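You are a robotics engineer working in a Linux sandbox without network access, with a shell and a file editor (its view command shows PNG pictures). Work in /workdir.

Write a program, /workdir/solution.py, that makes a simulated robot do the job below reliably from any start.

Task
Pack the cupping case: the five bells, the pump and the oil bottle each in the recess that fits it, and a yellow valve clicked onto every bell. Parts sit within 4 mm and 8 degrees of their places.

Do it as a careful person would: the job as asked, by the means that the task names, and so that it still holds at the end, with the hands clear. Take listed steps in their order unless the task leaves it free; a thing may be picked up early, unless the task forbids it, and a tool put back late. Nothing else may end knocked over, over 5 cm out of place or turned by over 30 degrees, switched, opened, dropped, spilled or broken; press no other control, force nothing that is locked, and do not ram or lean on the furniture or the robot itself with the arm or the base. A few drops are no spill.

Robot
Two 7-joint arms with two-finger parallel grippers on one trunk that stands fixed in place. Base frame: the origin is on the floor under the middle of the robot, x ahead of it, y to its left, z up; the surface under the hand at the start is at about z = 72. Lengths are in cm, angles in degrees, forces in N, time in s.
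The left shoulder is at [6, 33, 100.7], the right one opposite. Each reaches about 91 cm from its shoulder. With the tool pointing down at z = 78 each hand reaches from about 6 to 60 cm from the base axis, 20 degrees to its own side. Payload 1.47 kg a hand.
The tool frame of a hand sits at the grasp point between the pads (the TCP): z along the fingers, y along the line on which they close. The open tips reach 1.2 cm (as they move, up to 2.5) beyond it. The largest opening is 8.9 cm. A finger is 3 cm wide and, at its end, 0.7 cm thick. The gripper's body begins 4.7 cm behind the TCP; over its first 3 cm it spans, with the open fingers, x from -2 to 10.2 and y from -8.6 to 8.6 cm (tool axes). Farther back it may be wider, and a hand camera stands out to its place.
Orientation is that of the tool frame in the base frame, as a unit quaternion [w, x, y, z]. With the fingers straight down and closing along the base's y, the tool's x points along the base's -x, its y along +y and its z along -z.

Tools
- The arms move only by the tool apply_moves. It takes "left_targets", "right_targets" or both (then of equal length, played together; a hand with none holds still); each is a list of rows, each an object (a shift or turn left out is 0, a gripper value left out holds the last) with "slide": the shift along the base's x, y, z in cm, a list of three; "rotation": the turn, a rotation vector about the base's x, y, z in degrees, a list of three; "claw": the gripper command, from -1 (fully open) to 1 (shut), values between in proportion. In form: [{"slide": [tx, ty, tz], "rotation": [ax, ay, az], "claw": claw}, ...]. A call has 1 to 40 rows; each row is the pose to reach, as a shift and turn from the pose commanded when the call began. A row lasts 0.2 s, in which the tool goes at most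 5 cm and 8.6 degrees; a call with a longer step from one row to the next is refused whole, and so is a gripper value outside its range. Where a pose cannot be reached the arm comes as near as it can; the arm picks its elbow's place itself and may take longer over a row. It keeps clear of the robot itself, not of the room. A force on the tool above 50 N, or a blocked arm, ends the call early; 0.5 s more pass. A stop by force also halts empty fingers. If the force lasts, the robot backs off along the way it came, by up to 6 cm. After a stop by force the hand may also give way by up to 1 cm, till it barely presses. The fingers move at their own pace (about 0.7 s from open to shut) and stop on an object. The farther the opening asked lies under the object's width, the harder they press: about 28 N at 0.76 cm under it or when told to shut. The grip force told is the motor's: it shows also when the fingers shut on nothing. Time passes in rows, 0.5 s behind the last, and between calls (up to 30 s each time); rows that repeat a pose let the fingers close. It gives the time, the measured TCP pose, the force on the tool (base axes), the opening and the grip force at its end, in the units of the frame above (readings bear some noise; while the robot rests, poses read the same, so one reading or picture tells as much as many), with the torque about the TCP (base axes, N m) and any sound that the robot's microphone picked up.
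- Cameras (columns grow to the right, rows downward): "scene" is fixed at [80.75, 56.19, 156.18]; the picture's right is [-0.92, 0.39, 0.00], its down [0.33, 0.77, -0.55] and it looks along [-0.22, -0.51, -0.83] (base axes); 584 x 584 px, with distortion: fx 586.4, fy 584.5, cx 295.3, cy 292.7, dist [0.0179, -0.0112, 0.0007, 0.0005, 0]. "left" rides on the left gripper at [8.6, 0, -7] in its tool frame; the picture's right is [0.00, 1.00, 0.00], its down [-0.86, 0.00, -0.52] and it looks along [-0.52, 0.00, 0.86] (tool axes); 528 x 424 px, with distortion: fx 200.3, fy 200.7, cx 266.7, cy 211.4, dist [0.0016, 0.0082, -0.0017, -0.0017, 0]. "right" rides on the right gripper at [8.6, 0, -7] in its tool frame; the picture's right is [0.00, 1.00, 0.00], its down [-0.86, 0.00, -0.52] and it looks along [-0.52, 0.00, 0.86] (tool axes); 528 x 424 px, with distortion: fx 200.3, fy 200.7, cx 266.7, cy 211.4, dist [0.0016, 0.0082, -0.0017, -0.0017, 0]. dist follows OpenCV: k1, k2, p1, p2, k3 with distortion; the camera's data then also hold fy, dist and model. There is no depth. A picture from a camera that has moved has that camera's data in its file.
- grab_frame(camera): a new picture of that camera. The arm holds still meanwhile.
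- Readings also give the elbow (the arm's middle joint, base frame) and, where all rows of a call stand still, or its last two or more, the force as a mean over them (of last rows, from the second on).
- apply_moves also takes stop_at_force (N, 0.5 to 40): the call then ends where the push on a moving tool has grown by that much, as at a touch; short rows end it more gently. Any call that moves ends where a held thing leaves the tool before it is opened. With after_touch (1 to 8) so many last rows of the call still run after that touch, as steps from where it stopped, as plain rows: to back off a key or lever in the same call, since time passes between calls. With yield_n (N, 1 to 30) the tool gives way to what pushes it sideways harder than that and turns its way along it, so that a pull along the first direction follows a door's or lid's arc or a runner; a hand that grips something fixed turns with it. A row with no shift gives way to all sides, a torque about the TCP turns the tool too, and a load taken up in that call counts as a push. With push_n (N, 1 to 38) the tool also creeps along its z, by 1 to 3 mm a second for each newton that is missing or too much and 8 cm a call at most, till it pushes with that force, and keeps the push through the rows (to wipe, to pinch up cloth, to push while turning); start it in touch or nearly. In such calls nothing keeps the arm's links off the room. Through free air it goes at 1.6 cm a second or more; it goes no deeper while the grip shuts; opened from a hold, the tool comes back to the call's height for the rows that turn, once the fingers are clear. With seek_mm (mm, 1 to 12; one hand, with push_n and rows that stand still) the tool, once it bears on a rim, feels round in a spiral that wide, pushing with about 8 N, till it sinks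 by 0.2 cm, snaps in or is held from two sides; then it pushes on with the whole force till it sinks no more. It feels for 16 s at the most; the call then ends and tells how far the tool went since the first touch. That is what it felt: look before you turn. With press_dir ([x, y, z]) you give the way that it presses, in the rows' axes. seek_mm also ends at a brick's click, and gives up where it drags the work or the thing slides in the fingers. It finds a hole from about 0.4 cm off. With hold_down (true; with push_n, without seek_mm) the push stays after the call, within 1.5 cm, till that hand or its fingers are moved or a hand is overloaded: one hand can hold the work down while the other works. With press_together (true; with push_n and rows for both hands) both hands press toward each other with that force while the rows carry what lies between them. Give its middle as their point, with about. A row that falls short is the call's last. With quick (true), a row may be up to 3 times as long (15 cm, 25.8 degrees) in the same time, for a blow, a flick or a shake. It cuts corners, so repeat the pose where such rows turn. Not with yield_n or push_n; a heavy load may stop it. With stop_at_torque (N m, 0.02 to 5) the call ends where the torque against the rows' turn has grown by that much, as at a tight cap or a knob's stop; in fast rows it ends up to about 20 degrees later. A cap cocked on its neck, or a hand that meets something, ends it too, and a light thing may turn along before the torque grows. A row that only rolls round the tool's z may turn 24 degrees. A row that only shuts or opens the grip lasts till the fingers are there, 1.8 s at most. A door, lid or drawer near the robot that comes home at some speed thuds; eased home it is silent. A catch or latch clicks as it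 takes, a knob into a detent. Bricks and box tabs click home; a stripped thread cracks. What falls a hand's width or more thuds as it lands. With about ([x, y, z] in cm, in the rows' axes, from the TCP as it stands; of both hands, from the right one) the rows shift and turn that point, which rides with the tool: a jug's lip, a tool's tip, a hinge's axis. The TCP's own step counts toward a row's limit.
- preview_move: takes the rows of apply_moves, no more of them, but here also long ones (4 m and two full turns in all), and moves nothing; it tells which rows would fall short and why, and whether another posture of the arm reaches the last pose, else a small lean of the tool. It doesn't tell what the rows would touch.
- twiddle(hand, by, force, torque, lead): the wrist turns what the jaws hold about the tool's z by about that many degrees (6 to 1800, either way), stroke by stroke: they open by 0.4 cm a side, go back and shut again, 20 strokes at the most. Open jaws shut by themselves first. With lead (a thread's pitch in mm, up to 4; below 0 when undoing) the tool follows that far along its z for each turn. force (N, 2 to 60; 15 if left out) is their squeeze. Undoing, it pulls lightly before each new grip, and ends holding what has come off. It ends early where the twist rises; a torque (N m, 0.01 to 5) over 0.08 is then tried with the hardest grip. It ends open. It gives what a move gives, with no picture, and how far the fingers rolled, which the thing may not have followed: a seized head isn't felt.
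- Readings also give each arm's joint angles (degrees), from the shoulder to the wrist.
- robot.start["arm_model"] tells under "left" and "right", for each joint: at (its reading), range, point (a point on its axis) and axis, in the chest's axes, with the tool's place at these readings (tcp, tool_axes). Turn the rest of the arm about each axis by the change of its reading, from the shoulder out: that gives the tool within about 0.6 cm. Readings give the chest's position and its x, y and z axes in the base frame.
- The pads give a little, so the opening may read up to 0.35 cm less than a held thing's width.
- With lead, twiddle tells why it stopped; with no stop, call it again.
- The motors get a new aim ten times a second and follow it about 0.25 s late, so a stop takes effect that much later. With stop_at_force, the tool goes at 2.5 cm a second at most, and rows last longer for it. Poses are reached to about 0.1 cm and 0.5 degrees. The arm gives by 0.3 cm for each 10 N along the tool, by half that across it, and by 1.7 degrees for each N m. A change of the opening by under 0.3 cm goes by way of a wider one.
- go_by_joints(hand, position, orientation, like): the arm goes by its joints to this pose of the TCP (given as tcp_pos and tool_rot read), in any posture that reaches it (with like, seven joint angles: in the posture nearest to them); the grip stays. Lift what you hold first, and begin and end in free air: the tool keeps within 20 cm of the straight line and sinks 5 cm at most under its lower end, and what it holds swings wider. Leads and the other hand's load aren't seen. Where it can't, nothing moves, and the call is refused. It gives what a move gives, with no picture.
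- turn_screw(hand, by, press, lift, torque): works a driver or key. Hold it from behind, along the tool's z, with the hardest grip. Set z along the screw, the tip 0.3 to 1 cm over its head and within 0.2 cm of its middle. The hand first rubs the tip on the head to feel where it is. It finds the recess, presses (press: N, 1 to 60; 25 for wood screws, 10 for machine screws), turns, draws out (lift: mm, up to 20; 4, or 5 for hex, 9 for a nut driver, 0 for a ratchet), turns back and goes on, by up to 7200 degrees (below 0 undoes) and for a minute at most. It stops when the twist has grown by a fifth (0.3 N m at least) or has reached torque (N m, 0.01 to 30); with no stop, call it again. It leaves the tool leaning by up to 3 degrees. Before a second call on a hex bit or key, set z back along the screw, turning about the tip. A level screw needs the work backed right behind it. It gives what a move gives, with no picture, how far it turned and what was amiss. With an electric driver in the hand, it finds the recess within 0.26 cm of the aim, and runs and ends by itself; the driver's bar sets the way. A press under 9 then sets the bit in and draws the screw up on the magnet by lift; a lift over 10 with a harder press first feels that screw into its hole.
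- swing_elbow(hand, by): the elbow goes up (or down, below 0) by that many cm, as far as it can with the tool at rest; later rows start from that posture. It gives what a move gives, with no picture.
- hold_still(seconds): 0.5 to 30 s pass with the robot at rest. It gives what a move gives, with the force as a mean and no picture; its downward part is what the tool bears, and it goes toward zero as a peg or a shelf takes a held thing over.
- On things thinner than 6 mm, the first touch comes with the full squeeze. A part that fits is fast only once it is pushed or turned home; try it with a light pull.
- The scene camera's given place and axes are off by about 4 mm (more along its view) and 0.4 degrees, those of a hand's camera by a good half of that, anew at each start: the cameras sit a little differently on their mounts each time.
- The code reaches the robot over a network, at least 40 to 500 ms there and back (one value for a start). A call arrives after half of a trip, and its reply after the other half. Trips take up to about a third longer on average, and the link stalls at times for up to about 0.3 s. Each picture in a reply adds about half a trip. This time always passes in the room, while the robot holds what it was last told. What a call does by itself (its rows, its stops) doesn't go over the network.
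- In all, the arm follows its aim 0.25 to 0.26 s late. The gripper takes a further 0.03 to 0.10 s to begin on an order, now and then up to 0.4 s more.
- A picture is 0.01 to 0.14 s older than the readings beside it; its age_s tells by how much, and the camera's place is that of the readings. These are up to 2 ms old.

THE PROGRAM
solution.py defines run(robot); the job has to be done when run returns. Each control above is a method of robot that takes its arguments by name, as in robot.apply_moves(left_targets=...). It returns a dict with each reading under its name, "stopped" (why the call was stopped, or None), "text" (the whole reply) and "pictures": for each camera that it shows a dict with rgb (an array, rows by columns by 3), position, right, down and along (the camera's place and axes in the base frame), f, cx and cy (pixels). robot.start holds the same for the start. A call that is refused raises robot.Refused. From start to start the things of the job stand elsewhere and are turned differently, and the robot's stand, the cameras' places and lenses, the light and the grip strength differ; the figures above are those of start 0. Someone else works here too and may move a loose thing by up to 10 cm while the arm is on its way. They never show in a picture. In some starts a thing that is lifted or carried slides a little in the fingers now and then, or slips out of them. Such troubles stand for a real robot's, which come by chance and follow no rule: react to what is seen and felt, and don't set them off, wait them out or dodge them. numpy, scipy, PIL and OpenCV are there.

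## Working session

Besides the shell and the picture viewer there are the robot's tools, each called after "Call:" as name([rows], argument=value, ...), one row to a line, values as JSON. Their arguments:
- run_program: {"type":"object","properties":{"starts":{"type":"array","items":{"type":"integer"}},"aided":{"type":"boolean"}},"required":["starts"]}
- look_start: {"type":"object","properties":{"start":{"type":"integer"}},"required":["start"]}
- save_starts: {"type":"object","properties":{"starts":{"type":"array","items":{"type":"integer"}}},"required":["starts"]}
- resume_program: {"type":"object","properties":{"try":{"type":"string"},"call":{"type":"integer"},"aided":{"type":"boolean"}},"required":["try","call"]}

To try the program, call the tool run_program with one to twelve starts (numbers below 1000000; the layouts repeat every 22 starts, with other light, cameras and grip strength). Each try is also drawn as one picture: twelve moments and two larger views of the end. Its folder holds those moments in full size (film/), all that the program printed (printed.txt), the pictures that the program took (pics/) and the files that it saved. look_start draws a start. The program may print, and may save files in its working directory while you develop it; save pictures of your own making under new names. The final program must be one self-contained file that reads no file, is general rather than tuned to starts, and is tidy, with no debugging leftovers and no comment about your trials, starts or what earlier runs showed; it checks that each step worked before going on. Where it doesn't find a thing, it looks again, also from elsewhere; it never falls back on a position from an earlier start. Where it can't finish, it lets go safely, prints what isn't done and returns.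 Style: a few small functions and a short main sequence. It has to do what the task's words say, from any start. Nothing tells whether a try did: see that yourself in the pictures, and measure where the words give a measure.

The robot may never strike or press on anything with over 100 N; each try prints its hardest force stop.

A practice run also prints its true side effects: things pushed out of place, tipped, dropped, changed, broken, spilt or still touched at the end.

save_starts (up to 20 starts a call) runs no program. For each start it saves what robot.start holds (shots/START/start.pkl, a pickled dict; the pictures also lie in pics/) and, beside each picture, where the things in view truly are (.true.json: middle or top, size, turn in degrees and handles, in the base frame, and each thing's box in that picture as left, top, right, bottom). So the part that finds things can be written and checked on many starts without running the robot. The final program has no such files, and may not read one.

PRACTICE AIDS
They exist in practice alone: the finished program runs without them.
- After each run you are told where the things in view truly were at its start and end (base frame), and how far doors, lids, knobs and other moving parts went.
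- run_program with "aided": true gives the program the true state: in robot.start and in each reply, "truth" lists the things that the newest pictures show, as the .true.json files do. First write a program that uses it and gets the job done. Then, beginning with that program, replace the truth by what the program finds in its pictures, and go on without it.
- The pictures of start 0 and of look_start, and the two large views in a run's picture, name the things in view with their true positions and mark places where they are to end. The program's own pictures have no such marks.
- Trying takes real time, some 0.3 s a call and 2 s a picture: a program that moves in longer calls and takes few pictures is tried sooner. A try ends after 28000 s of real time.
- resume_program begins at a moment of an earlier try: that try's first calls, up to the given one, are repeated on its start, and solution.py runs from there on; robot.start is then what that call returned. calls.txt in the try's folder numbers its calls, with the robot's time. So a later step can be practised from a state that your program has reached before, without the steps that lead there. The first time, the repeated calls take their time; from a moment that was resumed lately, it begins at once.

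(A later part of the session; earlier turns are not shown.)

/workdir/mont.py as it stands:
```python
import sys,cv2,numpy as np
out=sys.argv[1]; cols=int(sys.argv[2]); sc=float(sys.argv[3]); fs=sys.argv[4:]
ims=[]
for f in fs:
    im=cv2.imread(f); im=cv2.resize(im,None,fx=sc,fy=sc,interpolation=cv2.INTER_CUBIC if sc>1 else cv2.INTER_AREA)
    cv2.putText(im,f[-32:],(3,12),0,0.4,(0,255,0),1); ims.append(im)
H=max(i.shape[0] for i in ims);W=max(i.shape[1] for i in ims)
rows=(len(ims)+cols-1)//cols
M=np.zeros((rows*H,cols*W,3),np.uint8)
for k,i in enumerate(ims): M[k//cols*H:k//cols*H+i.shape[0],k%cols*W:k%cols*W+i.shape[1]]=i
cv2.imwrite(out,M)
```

View /workdir/runs/004_start1/film.png

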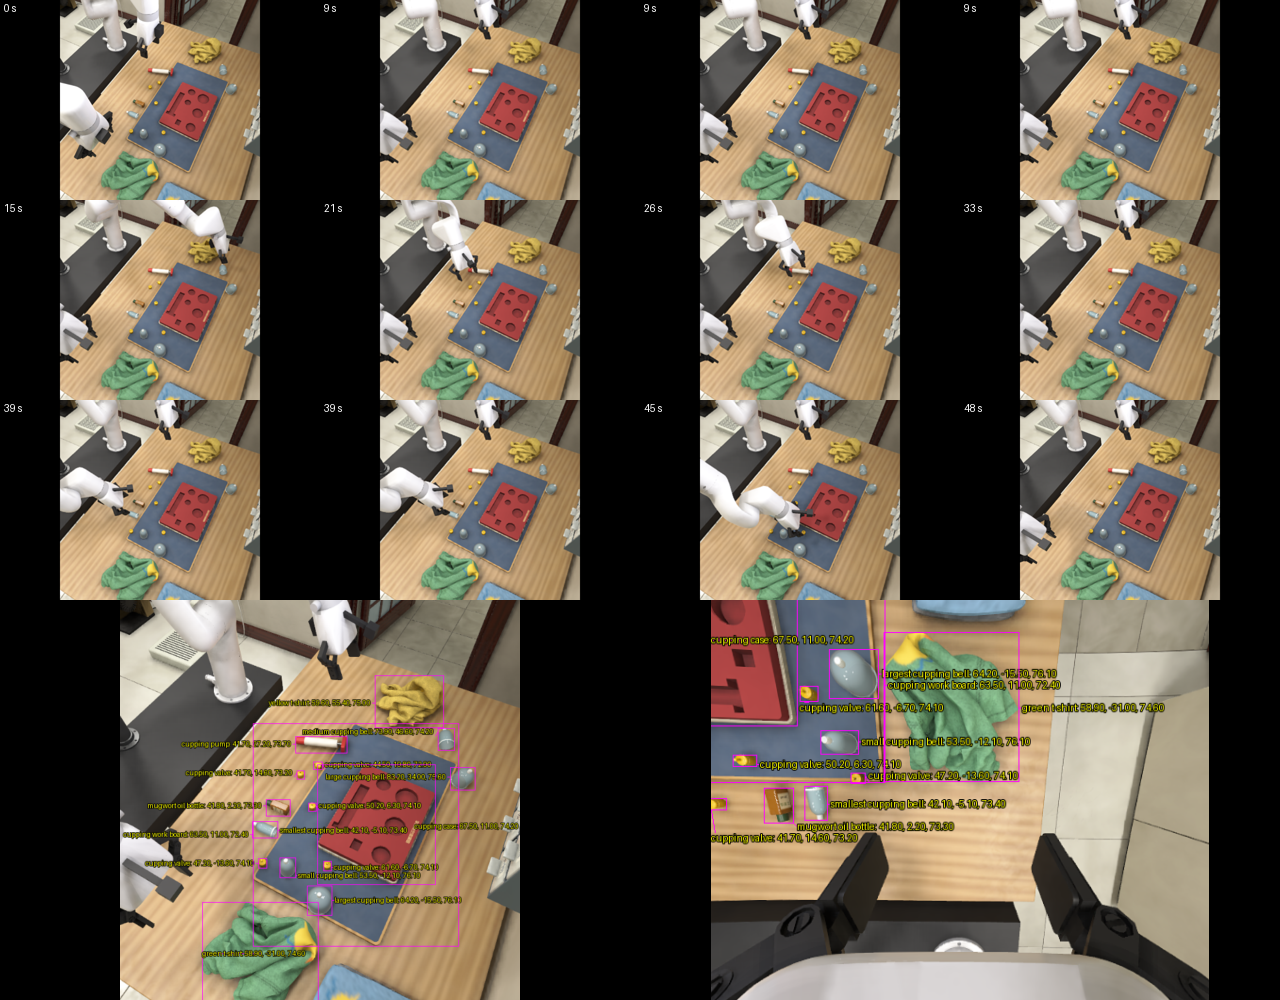

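```bash
cd /workdir; python3 mont.py v/m1.png 3 1.2 runs/004_start1/pics/0{06,09,11,14,18,21}_left.png;  python3 mont.py v/m2.png 3 1.2 runs/004_start1/pics/0{25,27,30,32,34,37}_right.png
```

```text
(no output)
```

View /workdir/v/m1.png

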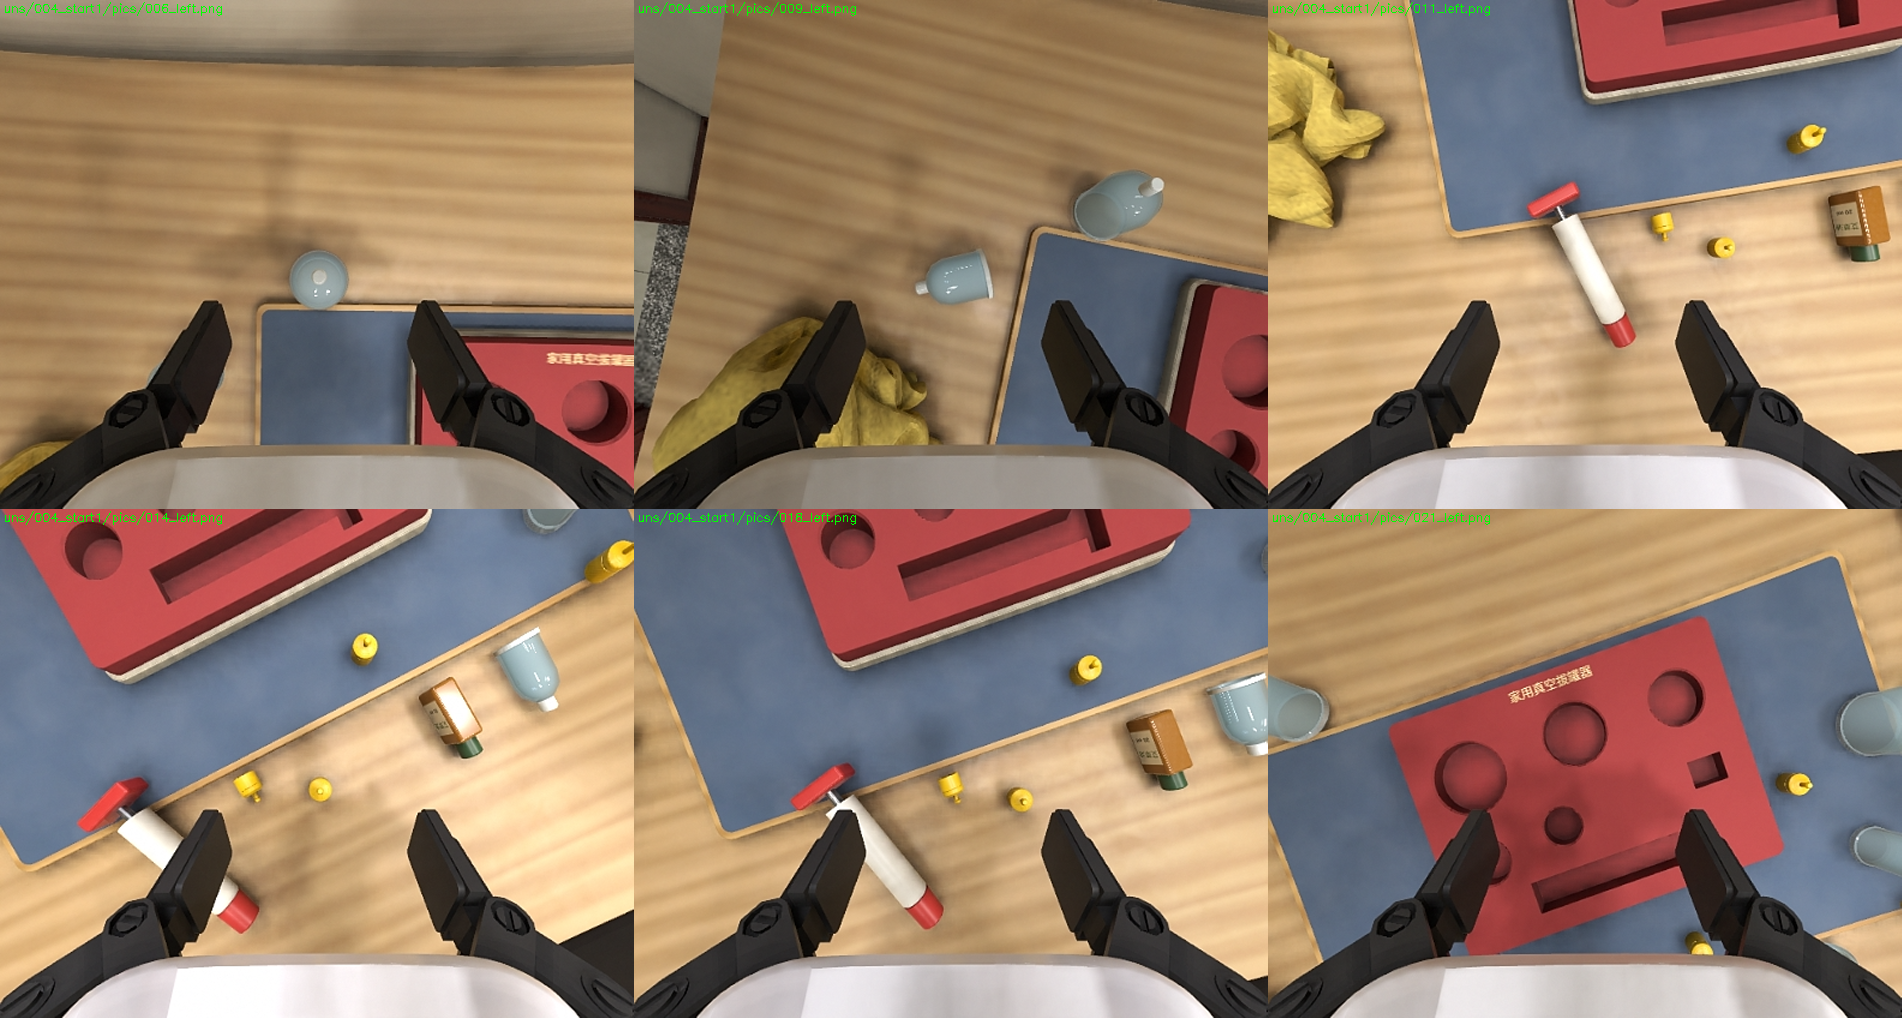

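View /workdir/v/m2.png

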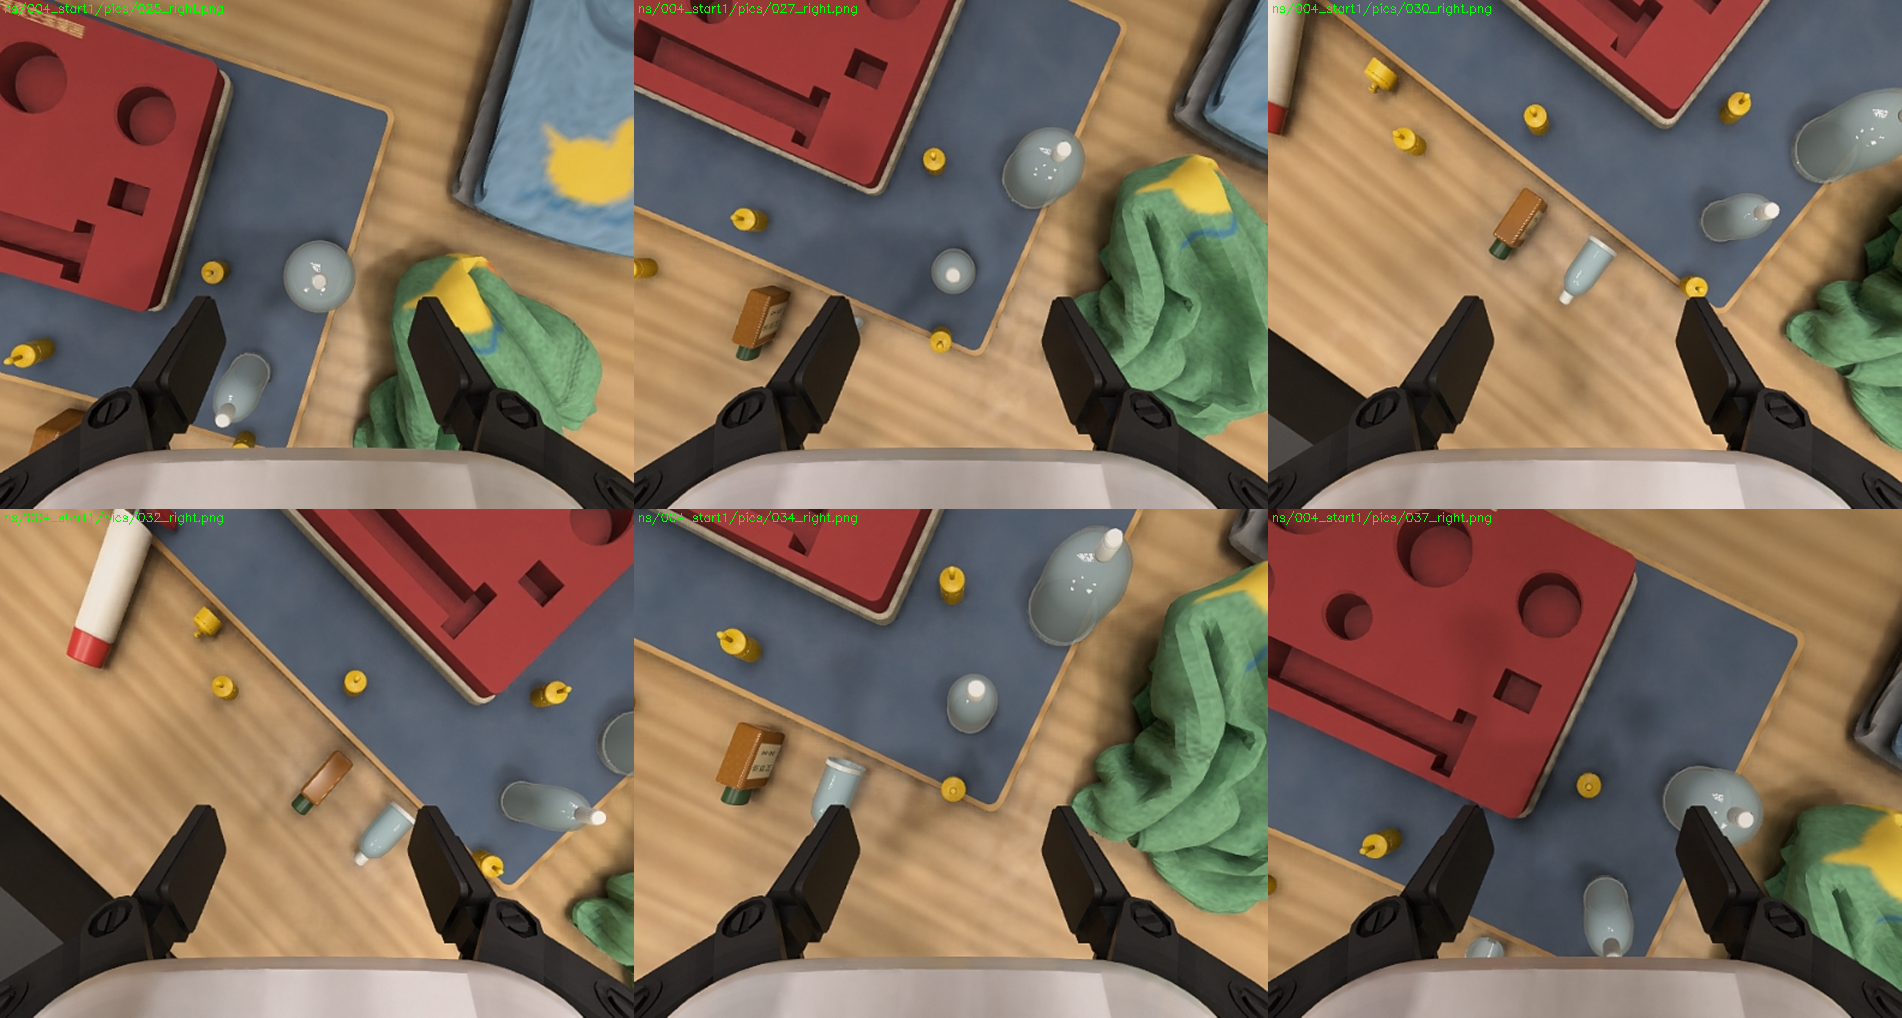

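```bash
cd /workdir; cat > lib.py <<'E'
import numpy as np, pickle, os, sys, time, cv2
from scipy.spatial.transform import Rotation as Rot
np.set_printoptions(precision=2,suppress=True,linewidth=160)
SG={'left':1,'right':-1}
def frame(az,tilt):
    a,t=np.radians([az,tilt]); h=np.array([np.cos(a),np.sin(a),0]); u=np.array([0,0,1.])
    z=h*np.sin(t)-u*np.cos(t); x=h*np.cos(t)+u*np.sin(t)
    return np.column_stack([x,np.cross(z,x),z])
def quat(R): q=Rot.from_matrix(R).as_quat(); return [float(q[3]),*map(float,q[:3])]
def pose(r,h):
    q=r[h+'_tool_rot']; return np.array(r[h+'_tcp_pos']),Rot.from_quat([*q[1:],q[0]]).as_matrix()
def radial(h,c): return np.degrees(np.arctan2(c[1]-33*SG[h],c[0]-6))
def tip(w): return 1.2+np.sqrt(5.5**2-(3.5465-(8.89-w)/2)**2)-4.204
def claw(w): return float(np.clip(1-2*w/8.88,-1,1))
class B:
    def __init__(s,robot):
        s.robot=robot; s.r=robot.start; s.log=[]; s.cmd={h:pose(s.r,h) for h in SG}
    def joints(s,h,p,R,like=[0,-30,0,145,0,45,0]):
        s.r=s.robot.go_by_joints(hand=h,position=list(map(float,p)),orientation=quat(R),like=like); s.cmd[h]=(np.array(p,float),R)
    def show(s,h,tag=''):
        p,R=s.cmd[h]; p1,R1=pose(s.r,h)
        extra=[l for l in s.r['text'].split('\n') if not l.startswith(('time_s','left_','right_','chest'))]
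        print(tag,h,s.r['time_s'],p1,'err',p1-p,Rot.from_matrix(R1@R.T).as_rotvec(degrees=True),'F',s.r[h+'_ft_force'],'w',s.r[h+'_width'],s.r[h+'_finger_force'],s.r['stopped'],np.round(s.r[h+'_joint angles']).astype(int),extra)
    def move(s,h,p,R=None,claw=None,step=4,hold=0,quiet=False,**k):
        p0,R0=s.cmd[h]; R=R0 if R is None else R; d=np.array(p)-p0; w=Rot.from_matrix(R@R0.T).as_rotvec(degrees=True)
        n=int(max(1,np.ceil(np.linalg.norm(d)/step),np.ceil(np.linalg.norm(w)/8)))
        rows=[dict(slide=list(d*min(i,n)/n),rotation=list(w*min(i,n)/n),**({} if claw is None else {'claw':claw})) for i in range(1,n+1+hold)]
        s.r=s.robot.apply_moves(**{h+'_targets':rows},**k); s.cmd[h]=(np.array(p,float),R)
        if not quiet or s.r['stopped']: s.show(h,'move')
        if s.r['stopped'] or 'push_n' in k: s.cmd[h]=pose(s.r,h)
    def still(s,h,t=0.5):
        s.r=s.robot.hold_still(seconds=t); s.show(h,'still')
    def pic(s,c,tag=''):
        r=s.robot.grab_frame(camera=c); P=r['pictures'][c]; P['tag']=tag; P['cam']=c; P['truth']=r.get('truth')
        if c!='scene': P['tool']=pose(s.r,c); P['cmd']=s.cmd[c]; P['width']=s.r[c+'_width']
        s.log.append(P); return P
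    def save(s): pickle.dump(s.log,open('log.pkl','wb'))
def things(T,key): return [t for t in T if key in t['name']]
E
cat > solution.py <<'E'
import sys; sys.path.insert(0,'/workdir')
from lib import *
def run(robot):
    b=B(robot); T=robot.start['truth']
    for h in SG: b.joints(h,[45,SG[h]*33,100],frame(0,20)); b.show(h); b.still(h)
    case=np.array(things(T,'case')[0]['centre'])
    for h in SG:
        for dx,dy,z,daz,tilt in [(-8,0,100,0,30),(-4,0,88,0,30),(-8,0,83,0,20),(-10,0,83,0,0),(-12,4,83,70,0),(-12,-4,83,-70,0),(0,6,82,0,45),(0,-6,82,0,45),(-8,0,90,40,25),(-8,0,90,-40,25)]:
            p=case+[dx,dy,0]; p[2]=z
            b.move(h,p,frame(radial(h,p)+daz,tilt)); b.still(h); b.pic(h,'case')
        b.move(h,[45,SG[h]*33,100],frame(0,20))
    for h,key,i,z,tilt,back in [('left','medium',0,79,20,-2),('left','valve',3,76.5,0,1),('left','valve',0,76.5,0,1),('left','valve',0,76.5,0,7),('left','pump',0,79,10,3),('right','bottle',0,78,10,4),('right','smallest',0,78,10,4),('right','largest',0,82,0,0),('right','largest',0,82,0,-6),('right','small c',0,82,0,-4)]:
        c=np.array(things(T,key)[i]['centre']); R=frame(radial(h,c),tilt); p=c-R[:,0]*back
        p[2]=86; b.move(h,p,R,quiet=True); p[2]=z; b.move(h,p,R,hold=3); b.pic(h,key); p[2]=88; b.move(h,p,R,quiet=True)
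        if key=='pump': b.move(h,[45,SG[h]*33,100],frame(0,20))
    b.save()
E
```

```text
(no output)
```

Call:
run_program(starts=[1], aided=true)

```text
start 1: the program ran to its end; ended at 151 s after 107 calls; force stops 0; side effects: none; picture: runs/005_start1/film.png
truly, at the start (base frame, cm): largest cupping bell middle [64.2, -15.5, 76.1], turned -9.0 degrees; large cupping bell middle [83.2, 34.0, 75.6], turned -89.0 degrees; medium cupping bell middle [73.9, 46.6, 74.2], turned 22.0 degrees; small cupping bell middle [53.5, -12.1, 76.1], turned -13.0 degrees; smallest cupping bell middle [42.1, -5.1, 73.4], turned -88.0 degrees; cupping pump middle [41.7, 27.2, 73.7], turned 18.0 degrees; mugwort oil bottle middle [41.8, 2.2, 73.3], turned -44.0 degrees; cupping valve middle [41.7, 14.6, 73.2], turned -17.0 degrees; cupping valve middle [50.2, 6.3, 74.1], turned 85.0 degrees; cupping valve middle [47.2, -13.6, 74.1], turned -64.0 degrees; cupping valve middle [44.5, 19.8, 72.9], turned -87.0 degrees; cupping valve middle [61.6, -6.7, 74.1], turned 117.0 degrees; green t-shirt middle [58.9, -31.0, 74.6]; cupping work board middle [63.5, 11.0, 72.4], turned -90.0 degrees; cupping case middle [67.5, 11.0, 74.2], turned -90.0 degrees; folded child's t-shirt middle [84.0, -33.9, 75.1], turned -89.0 degrees
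truly, at the end (base frame, cm): largest cupping bell middle [64.2, -15.5, 76.1], turned -9.0 degrees; large cupping bell middle [83.2, 34.0, 75.6], turned -89.0 degrees; medium cupping bell middle [73.9, 46.6, 74.2], turned 22.0 degrees; small cupping bell middle [53.5, -12.1, 76.1], turned -13.0 degrees; smallest cupping bell middle [42.1, -5.1, 73.4], turned -88.0 degrees; cupping pump middle [41.7, 27.2, 73.7], turned 18.0 degrees; mugwort oil bottle middle [41.8, 2.2, 73.3], turned -44.0 degrees; cupping valve middle [41.7, 14.6, 73.2], turned -17.0 degrees; cupping valve middle [50.2, 6.3, 74.1], turned 85.0 degrees; cupping valve middle [47.2, -13.6, 74.1], turned -64.0 degrees; cupping valve middle [44.5, 19.8, 72.9], turned -87.0 degrees; cupping valve middle [61.6, -6.7, 74.1], turned 117.0 degrees; green t-shirt middle [58.9, -31.0, 74.6]; cupping work board middle [63.5, 11.0, 72.4], turned -90.0 degrees; cupping case middle [67.5, 11.0, 74.2], turned -90.0 degrees; yellow t-shirt middle [59.6, 55.4, 75.0]
truly, parts that move: spare pegs drawer slides from 0 (shut) to 90 (open) mm: 0 at the start, 0 to 0 on the way, 0 at the end; rubber bands drawer slides from 0 (shut) to 90 (open) mm: 0 at the start, 0 to 0 on the way, 0 at the end
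 [-0.13 -0.15  0.09] F [0.1, 0.1, 0.1] w 8.88 0.0 None [  0 -31   0 147   0  44   0] ["right joints allow a turn about the tool's z of: [220.0, -220.0]"]
move left 101.0 [75.55 47.04 79.06] err [-0.19  0.07  0.06] [-0.13 -0.15  0.07] F [0.7, 0.1, 1.1] w 8.88 0.0 None [  8  50 -25  84  34  32 -20] ["left joints allow a turn about the tool's z of: [200.0, -210.0]"]
move left 107.9 [43.5  20.2  76.62] err [-0.05  0.08  0.12] [-0.02 -0.11  0.28] F [-0.9, 0.2, 0.5] w 8.88 0.1 None [ 44  11 -24 144  10  26  -7] ["left joints allow a turn about the tool's z of: [170.0, -220.0]"]
move left 112.6 [40.75 15.16 76.57] err [-0.06  0.1   0.07] [-0.14 -0.08  0.2 ] F [0.5, 0.0, -0.5] w 8.88 0.0 None [ 54  10 -25 146  10  26  -7] ["left joints allow a turn about the tool's z of: [180.0, -220.0]"]
move left 117.5 [35.84 17.48 76.66] err [ 0.36 -0.33  0.16] [-0.14 -0.08  0.2 ] F [-0.3, 0.7, 0.1] w 8.88 0.1 None [ 54   1 -26 157   1  23   0] ["left joints allow a turn about the tool's z of: [170.0, -170.0]"]
move left 122.2 [38.99 27.69 78.84] err [ 0.21  0.02 -0.16] [-0.01 -0.13  0.02] F [0.3, -0.3, -0.2] w 8.88 0.0 None [ 39  -9 -34 165 -18  13  13] ["left joints allow a turn about the tool's z of: [220.0, -180.0]"]
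move left 125.6 [44.87 32.94 99.96] err [-0.13 -0.06 -0.04] [-0.13  0.3   0.09] F [0.1, 0.2, -0.7] w 8.88 0.0 None [ 32 -36 -28 146 -24  48  19] ["left joints allow a turn about the tool's z of: [220.0, -220.0]"]
move right 130.1 [38.8  -0.21 78.35] err [-0.19  0.35  0.35] [ 0.06 -0.14 -0.04] F [-0.6, 1.0, 0.8] w 8.88 0.0 None [ 26  14  18 139 -13  18  10] ["right joints allow a turn about the tool's z of: [220.0, -220.0]"]
move right 134.6 [39.11 -7.47 78.04] err [0.13 0.04 0.04] [-0.11 -0.1  -0.01] F [-0.2, 0.2, 1.0] w 8.88 0.1 None [ 19   8  18 148  -8  14   6] ["right joints allow a turn about the tool's z of: [180.0, -220.0]"]
move right 140.7 [ 64.21 -15.58  81.93] err [ 0.01 -0.08 -0.07] [ 0.11  0.02 -0.18] F [0.7, 0.2, -0.1] w 8.88 0.0 None [10 36  8 92 -6 52  4] ["right joints allow a turn about the tool's z of: [200.0, -200.0]"]
move right 145.2 [ 69.79 -13.72  82.05] err [-0.16  0.05  0.05] [ 0.11  0.02 -0.18] F [-0.3, 0.5, 0.5] w 8.88 0.1 None [12 48  8 71 -6 61  3] ["right joints allow a turn about the tool's z of: [190.0, -190.0]"]
move right 149.8 [ 57.04 -10.2   82.09] err [-0.12  0.29  0.09] [ 0.02 -0.11  0.04] F [0.1, -0.4, -0.3] w 8.88 0.1 None [ 14  27  11 106  -7  47   5] ["right joints allow a turn about the tool's z of: [210.0, -210.0]"]
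```

```bash
cd /workdir; cut -c1-170 runs/005_start1/printed.txt | head -50; cat > crop.py <<'E'
import pickle,cv2,numpy as np,sys
def project(P,X):
    d=np.atleast_2d(X)-P['position']; z=d@P['along']; x=d@P['right']/z; y=d@P['down']/z
    k1,k2,p1,p2,k3=P['dist']; r=x*x+y*y; g=1+r*(k1+r*(k2+r*k3))
    return np.stack([P['cx']+P['f']*(x*g+2*p1*x*y+p2*(r+2*x*x)),P['cy']+P['fy']*(y*g+p1*(r+2*y*y)+2*p2*x*y)],-1)
def sheet(ims,cols,out):
    H=max(i.shape[0] for i in ims);W=max(i.shape[1] for i in ims); rows=(len(ims)+cols-1)//cols
    M=np.zeros((rows*H,cols*W,3),np.uint8)
    for k,i in enumerate(ims): M[k//cols*H:k//cols*H+i.shape[0],k%cols*W:k%cols*W+i.shape[1]]=i
    cv2.imwrite(out,M[...,::-1])
def crop(P,c,half,size=400):
    u=project(P,c)[0]; s=size/(2*half)
    return cv2.warpAffine(P['rgb'],np.array([[s,0,size/2-s*u[0]],[0,s,size/2-s*u[1]]]),(size,size),flags=cv2.INTER_CUBIC)
E
python3 -c "
from crop import *
L=pickle.load(open('runs/005_start1/log.pkl','rb'))[20:]
C=[[73.9,46.6,74.2],[44.5,19.8,72.9],[41.7,14.6,73.2],[41.7,14.6,73.2],[41.7,27.2,73.7],[41.8,2.2,73.3],[42.1,-5.1,73.4],[64.2,-15.5,76.1],[64.2,-15.5,76.1],[53.5,-12.1,76.1]]
sheet([crop(P,c,h) for P,c,h in zip(L,C,[70,35,35,35,130,70,70,70,70,70])],4,'v/m1.png')"
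```

```text
 left 3.8 [44.98 33.   99.99] err [-0.02  0.   -0.01] [-0.04  0.08  0.23] F [-0.1, 0.0, 0.0] w 8.88 0.0 None [ -1 -32   1 147   1  44   0] []
still left 5.0 [ 45.01  32.98 100.01] err [ 0.01 -0.02  0.01] [-0.04  0.08  0.23] F [0.4, -0.5, -0.8] w 8.88 0.1 None [ -1 -31   1 147   1  44   0] []
 right 9.0 [ 45.   -33.    99.97] err [ 0.    0.   -0.03] [-0.09 -0.04 -0.13] F [-0.7, 1.0, 0.0] w 8.88 0.0 None [  0 -31   0 147   0  44   0] []
still right 10.2 [ 45.   -33.    99.97] err [ 0.    0.   -0.03] [-0.11 -0.04 -0.02] F [0.0, 0.8, 0.1] w 8.88 0.1 None [  0 -31   0 147   0  44   0] []
move left 12.4 [ 59.3   10.85 100.11] err [-0.2  -0.15  0.11] [ 0.2  -0.07 -0.28] F [0.0, 0.2, 1.1] w 8.88 0.0 None [ 10   1  13 122  -1  27   1] ["left joints allow a tu
still left 13.6 [ 59.26  10.89 100.07] err [-0.24 -0.11  0.07] [ 0.18 -0.18 -0.27] F [0.1, -0.3, 0.3] w 8.88 0.0 None [ 10   1  13 122  -1  27   1] []
move left 15.4 [63.76 10.78 87.92] err [ 0.26 -0.22 -0.08] [-0.02 -0.05  0.06] F [-0.4, -0.1, 0.9] w 8.88 0.1 None [ 12  20   8 120 -10  11   8] ["left joints allow a tur
still left 16.7 [63.72 10.83 87.88] err [ 0.22 -0.17 -0.12] [-0.05 -0.04  0.17] F [-0.3, -0.1, 0.5] w 8.88 0.1 None [ 13  20   8 120 -11  10   8] []
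move left 18.1 [59.45 10.77 82.91] err [-0.05 -0.23 -0.09] [-0.01  0.04 -0.13] F [-0.2, -0.3, 0.1] w 8.88 0.0 None [ 13  22   9 122 -10  17   7] ["left joints allow a tur
still left 19.4 [59.48 10.82 82.9 ] err [-0.02 -0.18 -0.1 ] [-0.01  0.15 -0.03] F [-0.4, 0.1, 0.9] w 8.88 0.1 None [ 13  22   9 122 -10  18   7] []
move left 21.1 [57.52 10.9  82.84] err [ 0.02 -0.1  -0.16] [-0.11  0.02 -0.19] F [0.3, 1.1, 0.6] w 8.88 0.1 None [ 13  27  11 105  -7  48   4] ["left joints allow a turn 
still left 22.4 [57.52 10.92 82.84] err [ 0.02 -0.08 -0.16] [ 0.02  0.11 -0.19] F [0.5, 0.7, -0.4] w 8.88 0.1 None [ 13  27  11 105  -7  49   4] []
move left 25.4 [55.53 14.96 83.  ] err [ 0.03 -0.04  0.  ] [-0.31 -0.15  0.29] F [-0.3, 0.3, -0.3] w 8.88 0.0 None [ 21  21  -1 114   1  45  70] ["left joints allow a tur
still left 26.6 [55.53 14.97 83.02] err [ 0.03 -0.03  0.02] [-0.16 -0.2   0.14] F [-0.1, 0.3, -0.1] w 8.88 0.1 None [ 21  21  -1 114   1  45  70] []
move left 31.5 [55.54  6.96 82.98] err [ 0.04 -0.04 -0.02] [-0.16  0.01  0.01] F [0.5, 0.5, 0.5] w 8.88 0.0 None [  6  28  24 105 -15  50 -60] ["left joints allow a turn 
still left 32.7 [55.55  6.95 82.94] err [ 0.05 -0.05 -0.06] [-0.16  0.01  0.17] F [-0.5, 0.4, 0.1] w 8.88 0.2 None [  6  28  24 105 -15  50 -60] []
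move left 36.2 [67.55 16.99 82.04] err [ 0.05 -0.01  0.04] [-0.17  0.07 -0.3 ] F [0.0, -0.2, 1.1] w 8.88 0.0 None [  6  33  12 124  15 -22 -17] ["left joints allow a turn
still left 37.5 [67.52 16.97 82.  ] err [ 0.02 -0.03  0.  ] [-0.1  -0.    0.12] F [-0.3, -0.2, 0.3] w 8.88 0.1 None [  8  33  11 124  16 -22 -17] []
move left 39.1 [67.51  4.95 81.83] err [ 0.01 -0.05 -0.17] [-0.    0.11  0.09] F [0.7, -0.5, 0.4] w 8.88 0.0 None [ 20  38   8 114  18 -18 -19] ["left joints allow a turn
still left 40.4 [67.45  4.88 81.86] err [-0.05 -0.12 -0.14] [-0.13  0.03  0.05] F [-1.1, -0.4, -0.3] w 8.88 0.1 None [ 20  38   8 114  18 -18 -19] []
move left 42.7 [59.37 11.   90.  ] err [-0.13  0.    0.  ] [-0.14 -0.17  0.12] F [-0.3, -0.2, -0.3] w 8.88 0.0 None [ 91  36 -70 117  29  34  26] ["left joints allow a tu
still left 44.0 [59.39 10.97 90.04] err [-0.11 -0.03  0.04] [ 0.1  -0.13  0.06] F [0.4, 1.0, -0.3] w 8.88 0.0 None [ 91  36 -70 117  29  34  27] []
move left 47.2 [59.45 10.95 90.05] err [-0.05 -0.05  0.05] [-0.2  -0.15 -0.13] F [0.4, -0.5, 0.6] w 8.88 0.2 None [ 50  18 -34 115  45  40 -76] ["left joints allow a turn
still left 48.5 [59.44 10.99 90.08] err [-0.06 -0.01  0.08] [-0.11 -0.18  0.05] F [-0.5, -0.2, -0.7] w 8.88 0.1 None [ 50  17 -34 115  45  40 -76] []
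move left 51.1 [44.83 32.8  99.96] err [-0.17 -0.2  -0.04] [-0.02 -0.15  0.11] F [0.0, 0.3, -0.6] w 8.88 0.0 None [ 26 -35 -23 147 -20  47  16] ["left joints allow a turn
move right 54.2 [ 59.59  11.25 100.06] err [0.09 0.25 0.06] [ 0.05  0.24 -0.19] F [0.2, 0.1, -0.1] w 8.88 0.0 None [ 22  25  20  92 -14  35   9] ["right joints allow a tu
still right 55.4 [59.5  11.29 99.97] err [ 0.    0.29 -0.03] [0.05 0.08 0.05] F [-0.6, -0.1, 0.5] w 8.88 0.0 None [ 22  24  20  92 -14  35   9] []
move right 57.5 [63.44 11.21 87.94] err [-0.06  0.21 -0.06] [0.11 0.14 0.32] F [-0.2, 0.2, -0.3] w 8.88 0.1 None [ 25  38  15  90 -19  23  12] ["right joints allow a turn
still right 58.8 [63.42 11.22 87.91] err [-0.08  0.22 -0.09] [0.   0.14 0.26] F [-0.5, 0.3, -0.6] w 8.88 0.1 None [ 25  38  15  91 -19  23  12] []
move right 60.4 [59.3  11.19 82.98] err [-0.2   0.19 -0.02] [ 0.25 -0.21 -0.02] F [0.3, -0.2, 0.1] w 8.88 0.0 None [ 27  40  16  91 -18  30  12] ["right joints allow a tu
still right 61.6 [59.32 11.15 82.96] err [-0.18  0.15 -0.04] [ 0.23 -0.1  -0.11] F [-0.7, 0.2, 0.9] w 8.88 0.1 None [ 27  40  16  91 -18  30  12] []
move right 63.3 [57.49 10.99 83.02] err [-0.01 -0.01  0.02] [-0.03 -0.25  0.35] F [-0.5, 0.8, 0.7] w 8.88 0.1 None [ 31  51  17  66 -14  65   7] ["right joints allow a tu
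still right 64.5 [57.48 11.01 82.99] err [-0.02  0.01 -0.01] [-0.03 -0.25  0.35] F [-0.3, 0.7, 0.5] w 8.88 0.1 None [ 31  51  17  65 -14  65   7] []
move right 67.5 [55.46 14.98 83.  ] err [-0.04 -0.02  0.  ] [-0.12 -0.19 -0.13] F [-0.1, -1.1, 0.0] w 8.88 0.0 None [ 29  57  28  58 -25  70 -59] ["right joints allow a t
still right 68.7 [55.45 14.98 83.01] err [-0.05 -0.02  0.01] [-0.12 -0.19 -0.29] F [0.0, 0.5, -0.1] w 8.88 0.1 None [ 30  57  28  58 -25  70 -59] []
move right 73.6 [55.49  6.99 83.09] err [-0.01 -0.01  0.09] [ 0.33 -0.09 -0.04] F [0.6, 0.0, 0.1] w 8.88 0.1 None [36 40  4 82 -3 57 72] ["right joints allow a turn about
still right 74.8 [55.47  7.   83.05] err [-0.03  0.    0.05] [ 0.22 -0.06  0.21] F [0.4, -0.2, 0.8] w 8.88 0.1 None [36 40  4 82 -3 57 72] []
move right 78.3 [67.54 16.9  82.17] err [ 0.04 -0.1   0.17] [-0.03  0.08 -0.03] F [0.5, -0.2, -1.2] w 8.88 0.2 None [ 31  56   6  79 -34   2  27] ["right joints allow a t
still right 79.5 [67.51 16.92 82.15] err [ 0.01 -0.08  0.15] [ 0.11  0.13 -0.09] F [0.4, -0.1, -0.4] w 8.88 0.0 None [ 31  56   6  79 -34   2  28] []
move right 82.0 [67.69  4.89 82.01] err [ 0.19 -0.11  0.01] [ 0.01 -0.13  0.19] F [0.2, -0.2, 0.2] w 8.88 0.1 None [ 31  44  -6 100 -34 -11  33] ["right joints allow a tu
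still right 83.2 [67.66  4.97 82.12] err [ 0.16 -0.03  0.12] [ 0.03 -0.08 -0.19] F [-0.3, 0.1, -0.2] w 8.88 0.0 None [ 32  44  -6 100 -34 -11  33] []
move right 86.7 [59.45 10.94 90.  ] err [-0.05 -0.06  0.  ] [-0.07 -0.02  0.17] F [0.8, 0.9, -0.1] w 8.88 0.1 None [ -5  51  57  85 -32  46 -27] ["right joints allow a tu
still right 87.9 [59.44 10.95 89.99] err [-0.06 -0.05 -0.01] [-0.07 -0.02  0.17] F [0.4, 0.1, 1.3] w 8.88 0.1 None [ -5  51  57  85 -32  46 -27] []
move right 91.1 [59.49 10.96 89.99] err [-0.01 -0.04 -0.01] [-0.05 -0.07 -0.27] F [-0.5, -0.5, -0.4] w 8.88 0.1 None [ 28  37  21  84 -41  49  68] ["right joints allow a 
still right 92.4 [59.55 10.94 90.  ] err [ 0.05 -0.06  0.  ] [-0.08 -0.07 -0.16] F [-0.2, 0.8, -0.4] w 8.88 0.1 None [ 28  37  21  84 -41  49  68] []
move right 96.6 [ 45.04 -32.93  99.94] err [ 0.04  0.07 -0.06] [-0.13 -0.15  0.09] F [0.1, 0.1, 0.1] w 8.88 0.0 None [  0 -31   0 147   0  44   0] ["right joints allow a 
move left 101.0 [75.55 47.04 79.06] err [-0.19  0.07  0.06] [-0.13 -0.15  0.07] F [0.7, 0.1, 1.1] w 8.88 0.0 None [  8  50 -25  84  34  32 -20] ["left joints allow a turn
move left 107.9 [43.5  20.2  76.62] err [-0.05  0.08  0.12] [-0.02 -0.11  0.28] F [-0.9, 0.2, 0.5] w 8.88 0.1 None [ 44  11 -24 144  10  26  -7] ["left joints allow a tur
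move left 112.6 [40.75 15.16 76.57] err [-0.06  0.1   0.07] [-0.14 -0.08  0.2 ] F [0.5, 0.0, -0.5] w 8.88 0.0 None [ 54  10 -25 146  10  26  -7] ["left joints allow a tur
move left 117.5 [35.84 17.48 76.66] err [ 0.36 -0.33  0.16] [-0.14 -0.08  0.2 ] F [-0.3, 0.7, 0.1] w 8.88 0.1 None [ 54   1 -26 157   1  23   0] ["left joints allow a tur
```

View /workdir/v/m1.png

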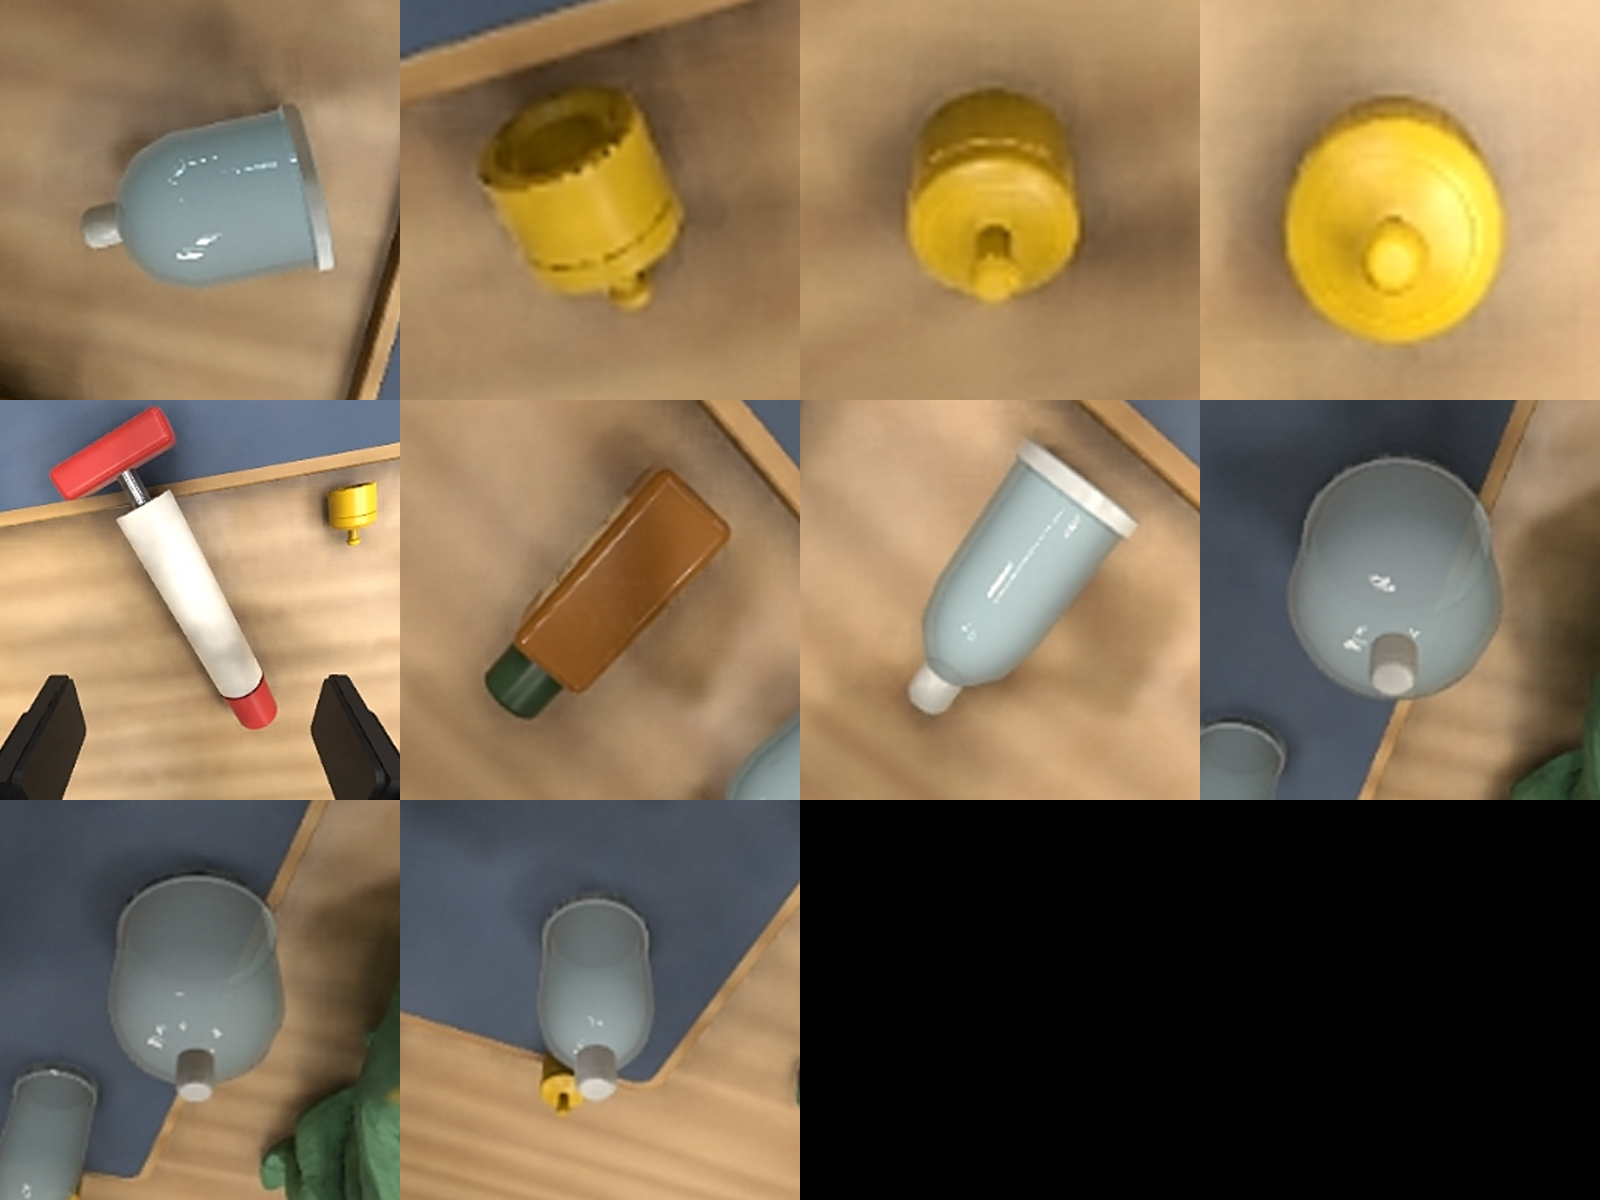

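```bash
cd /workdir; python3 -c "
from crop import *
L=pickle.load(open('runs/005_start1/log.pkl','rb'))[:20]
s=30
gy,gx=np.meshgrid(11+16-np.arange(32*s)/s,67.5+12-np.arange(24*s)/s)
X=np.stack([gx,gy,gx*0+75.5],-1).reshape(-1,3)
ims=[]
for i in [1,11,2,8]:
    P=L[i]; u=project(P,X).astype(np.float32).reshape(*gx.shape,2)
    im=cv2.remap(P['rgb'],u,None,cv2.INTER_CUBIC)
    for k in range(0,32,2): cv2.line(im,(k*s,0),(k*s,10),(0,255,0)); cv2.putText(im,str(16-k),(k*s,22),0,.4,(0,255,0))
    for k in range(0,24,2): cv2.line(im,(0,k*s),(10,k*s),(0,255,0)); cv2.putText(im,str(12-k),(12,k*s+4),0,.4,(0,255,0))
    ims.append(im)
sheet(ims,2,'v/m1.png')"
```

```text
(no output)
```

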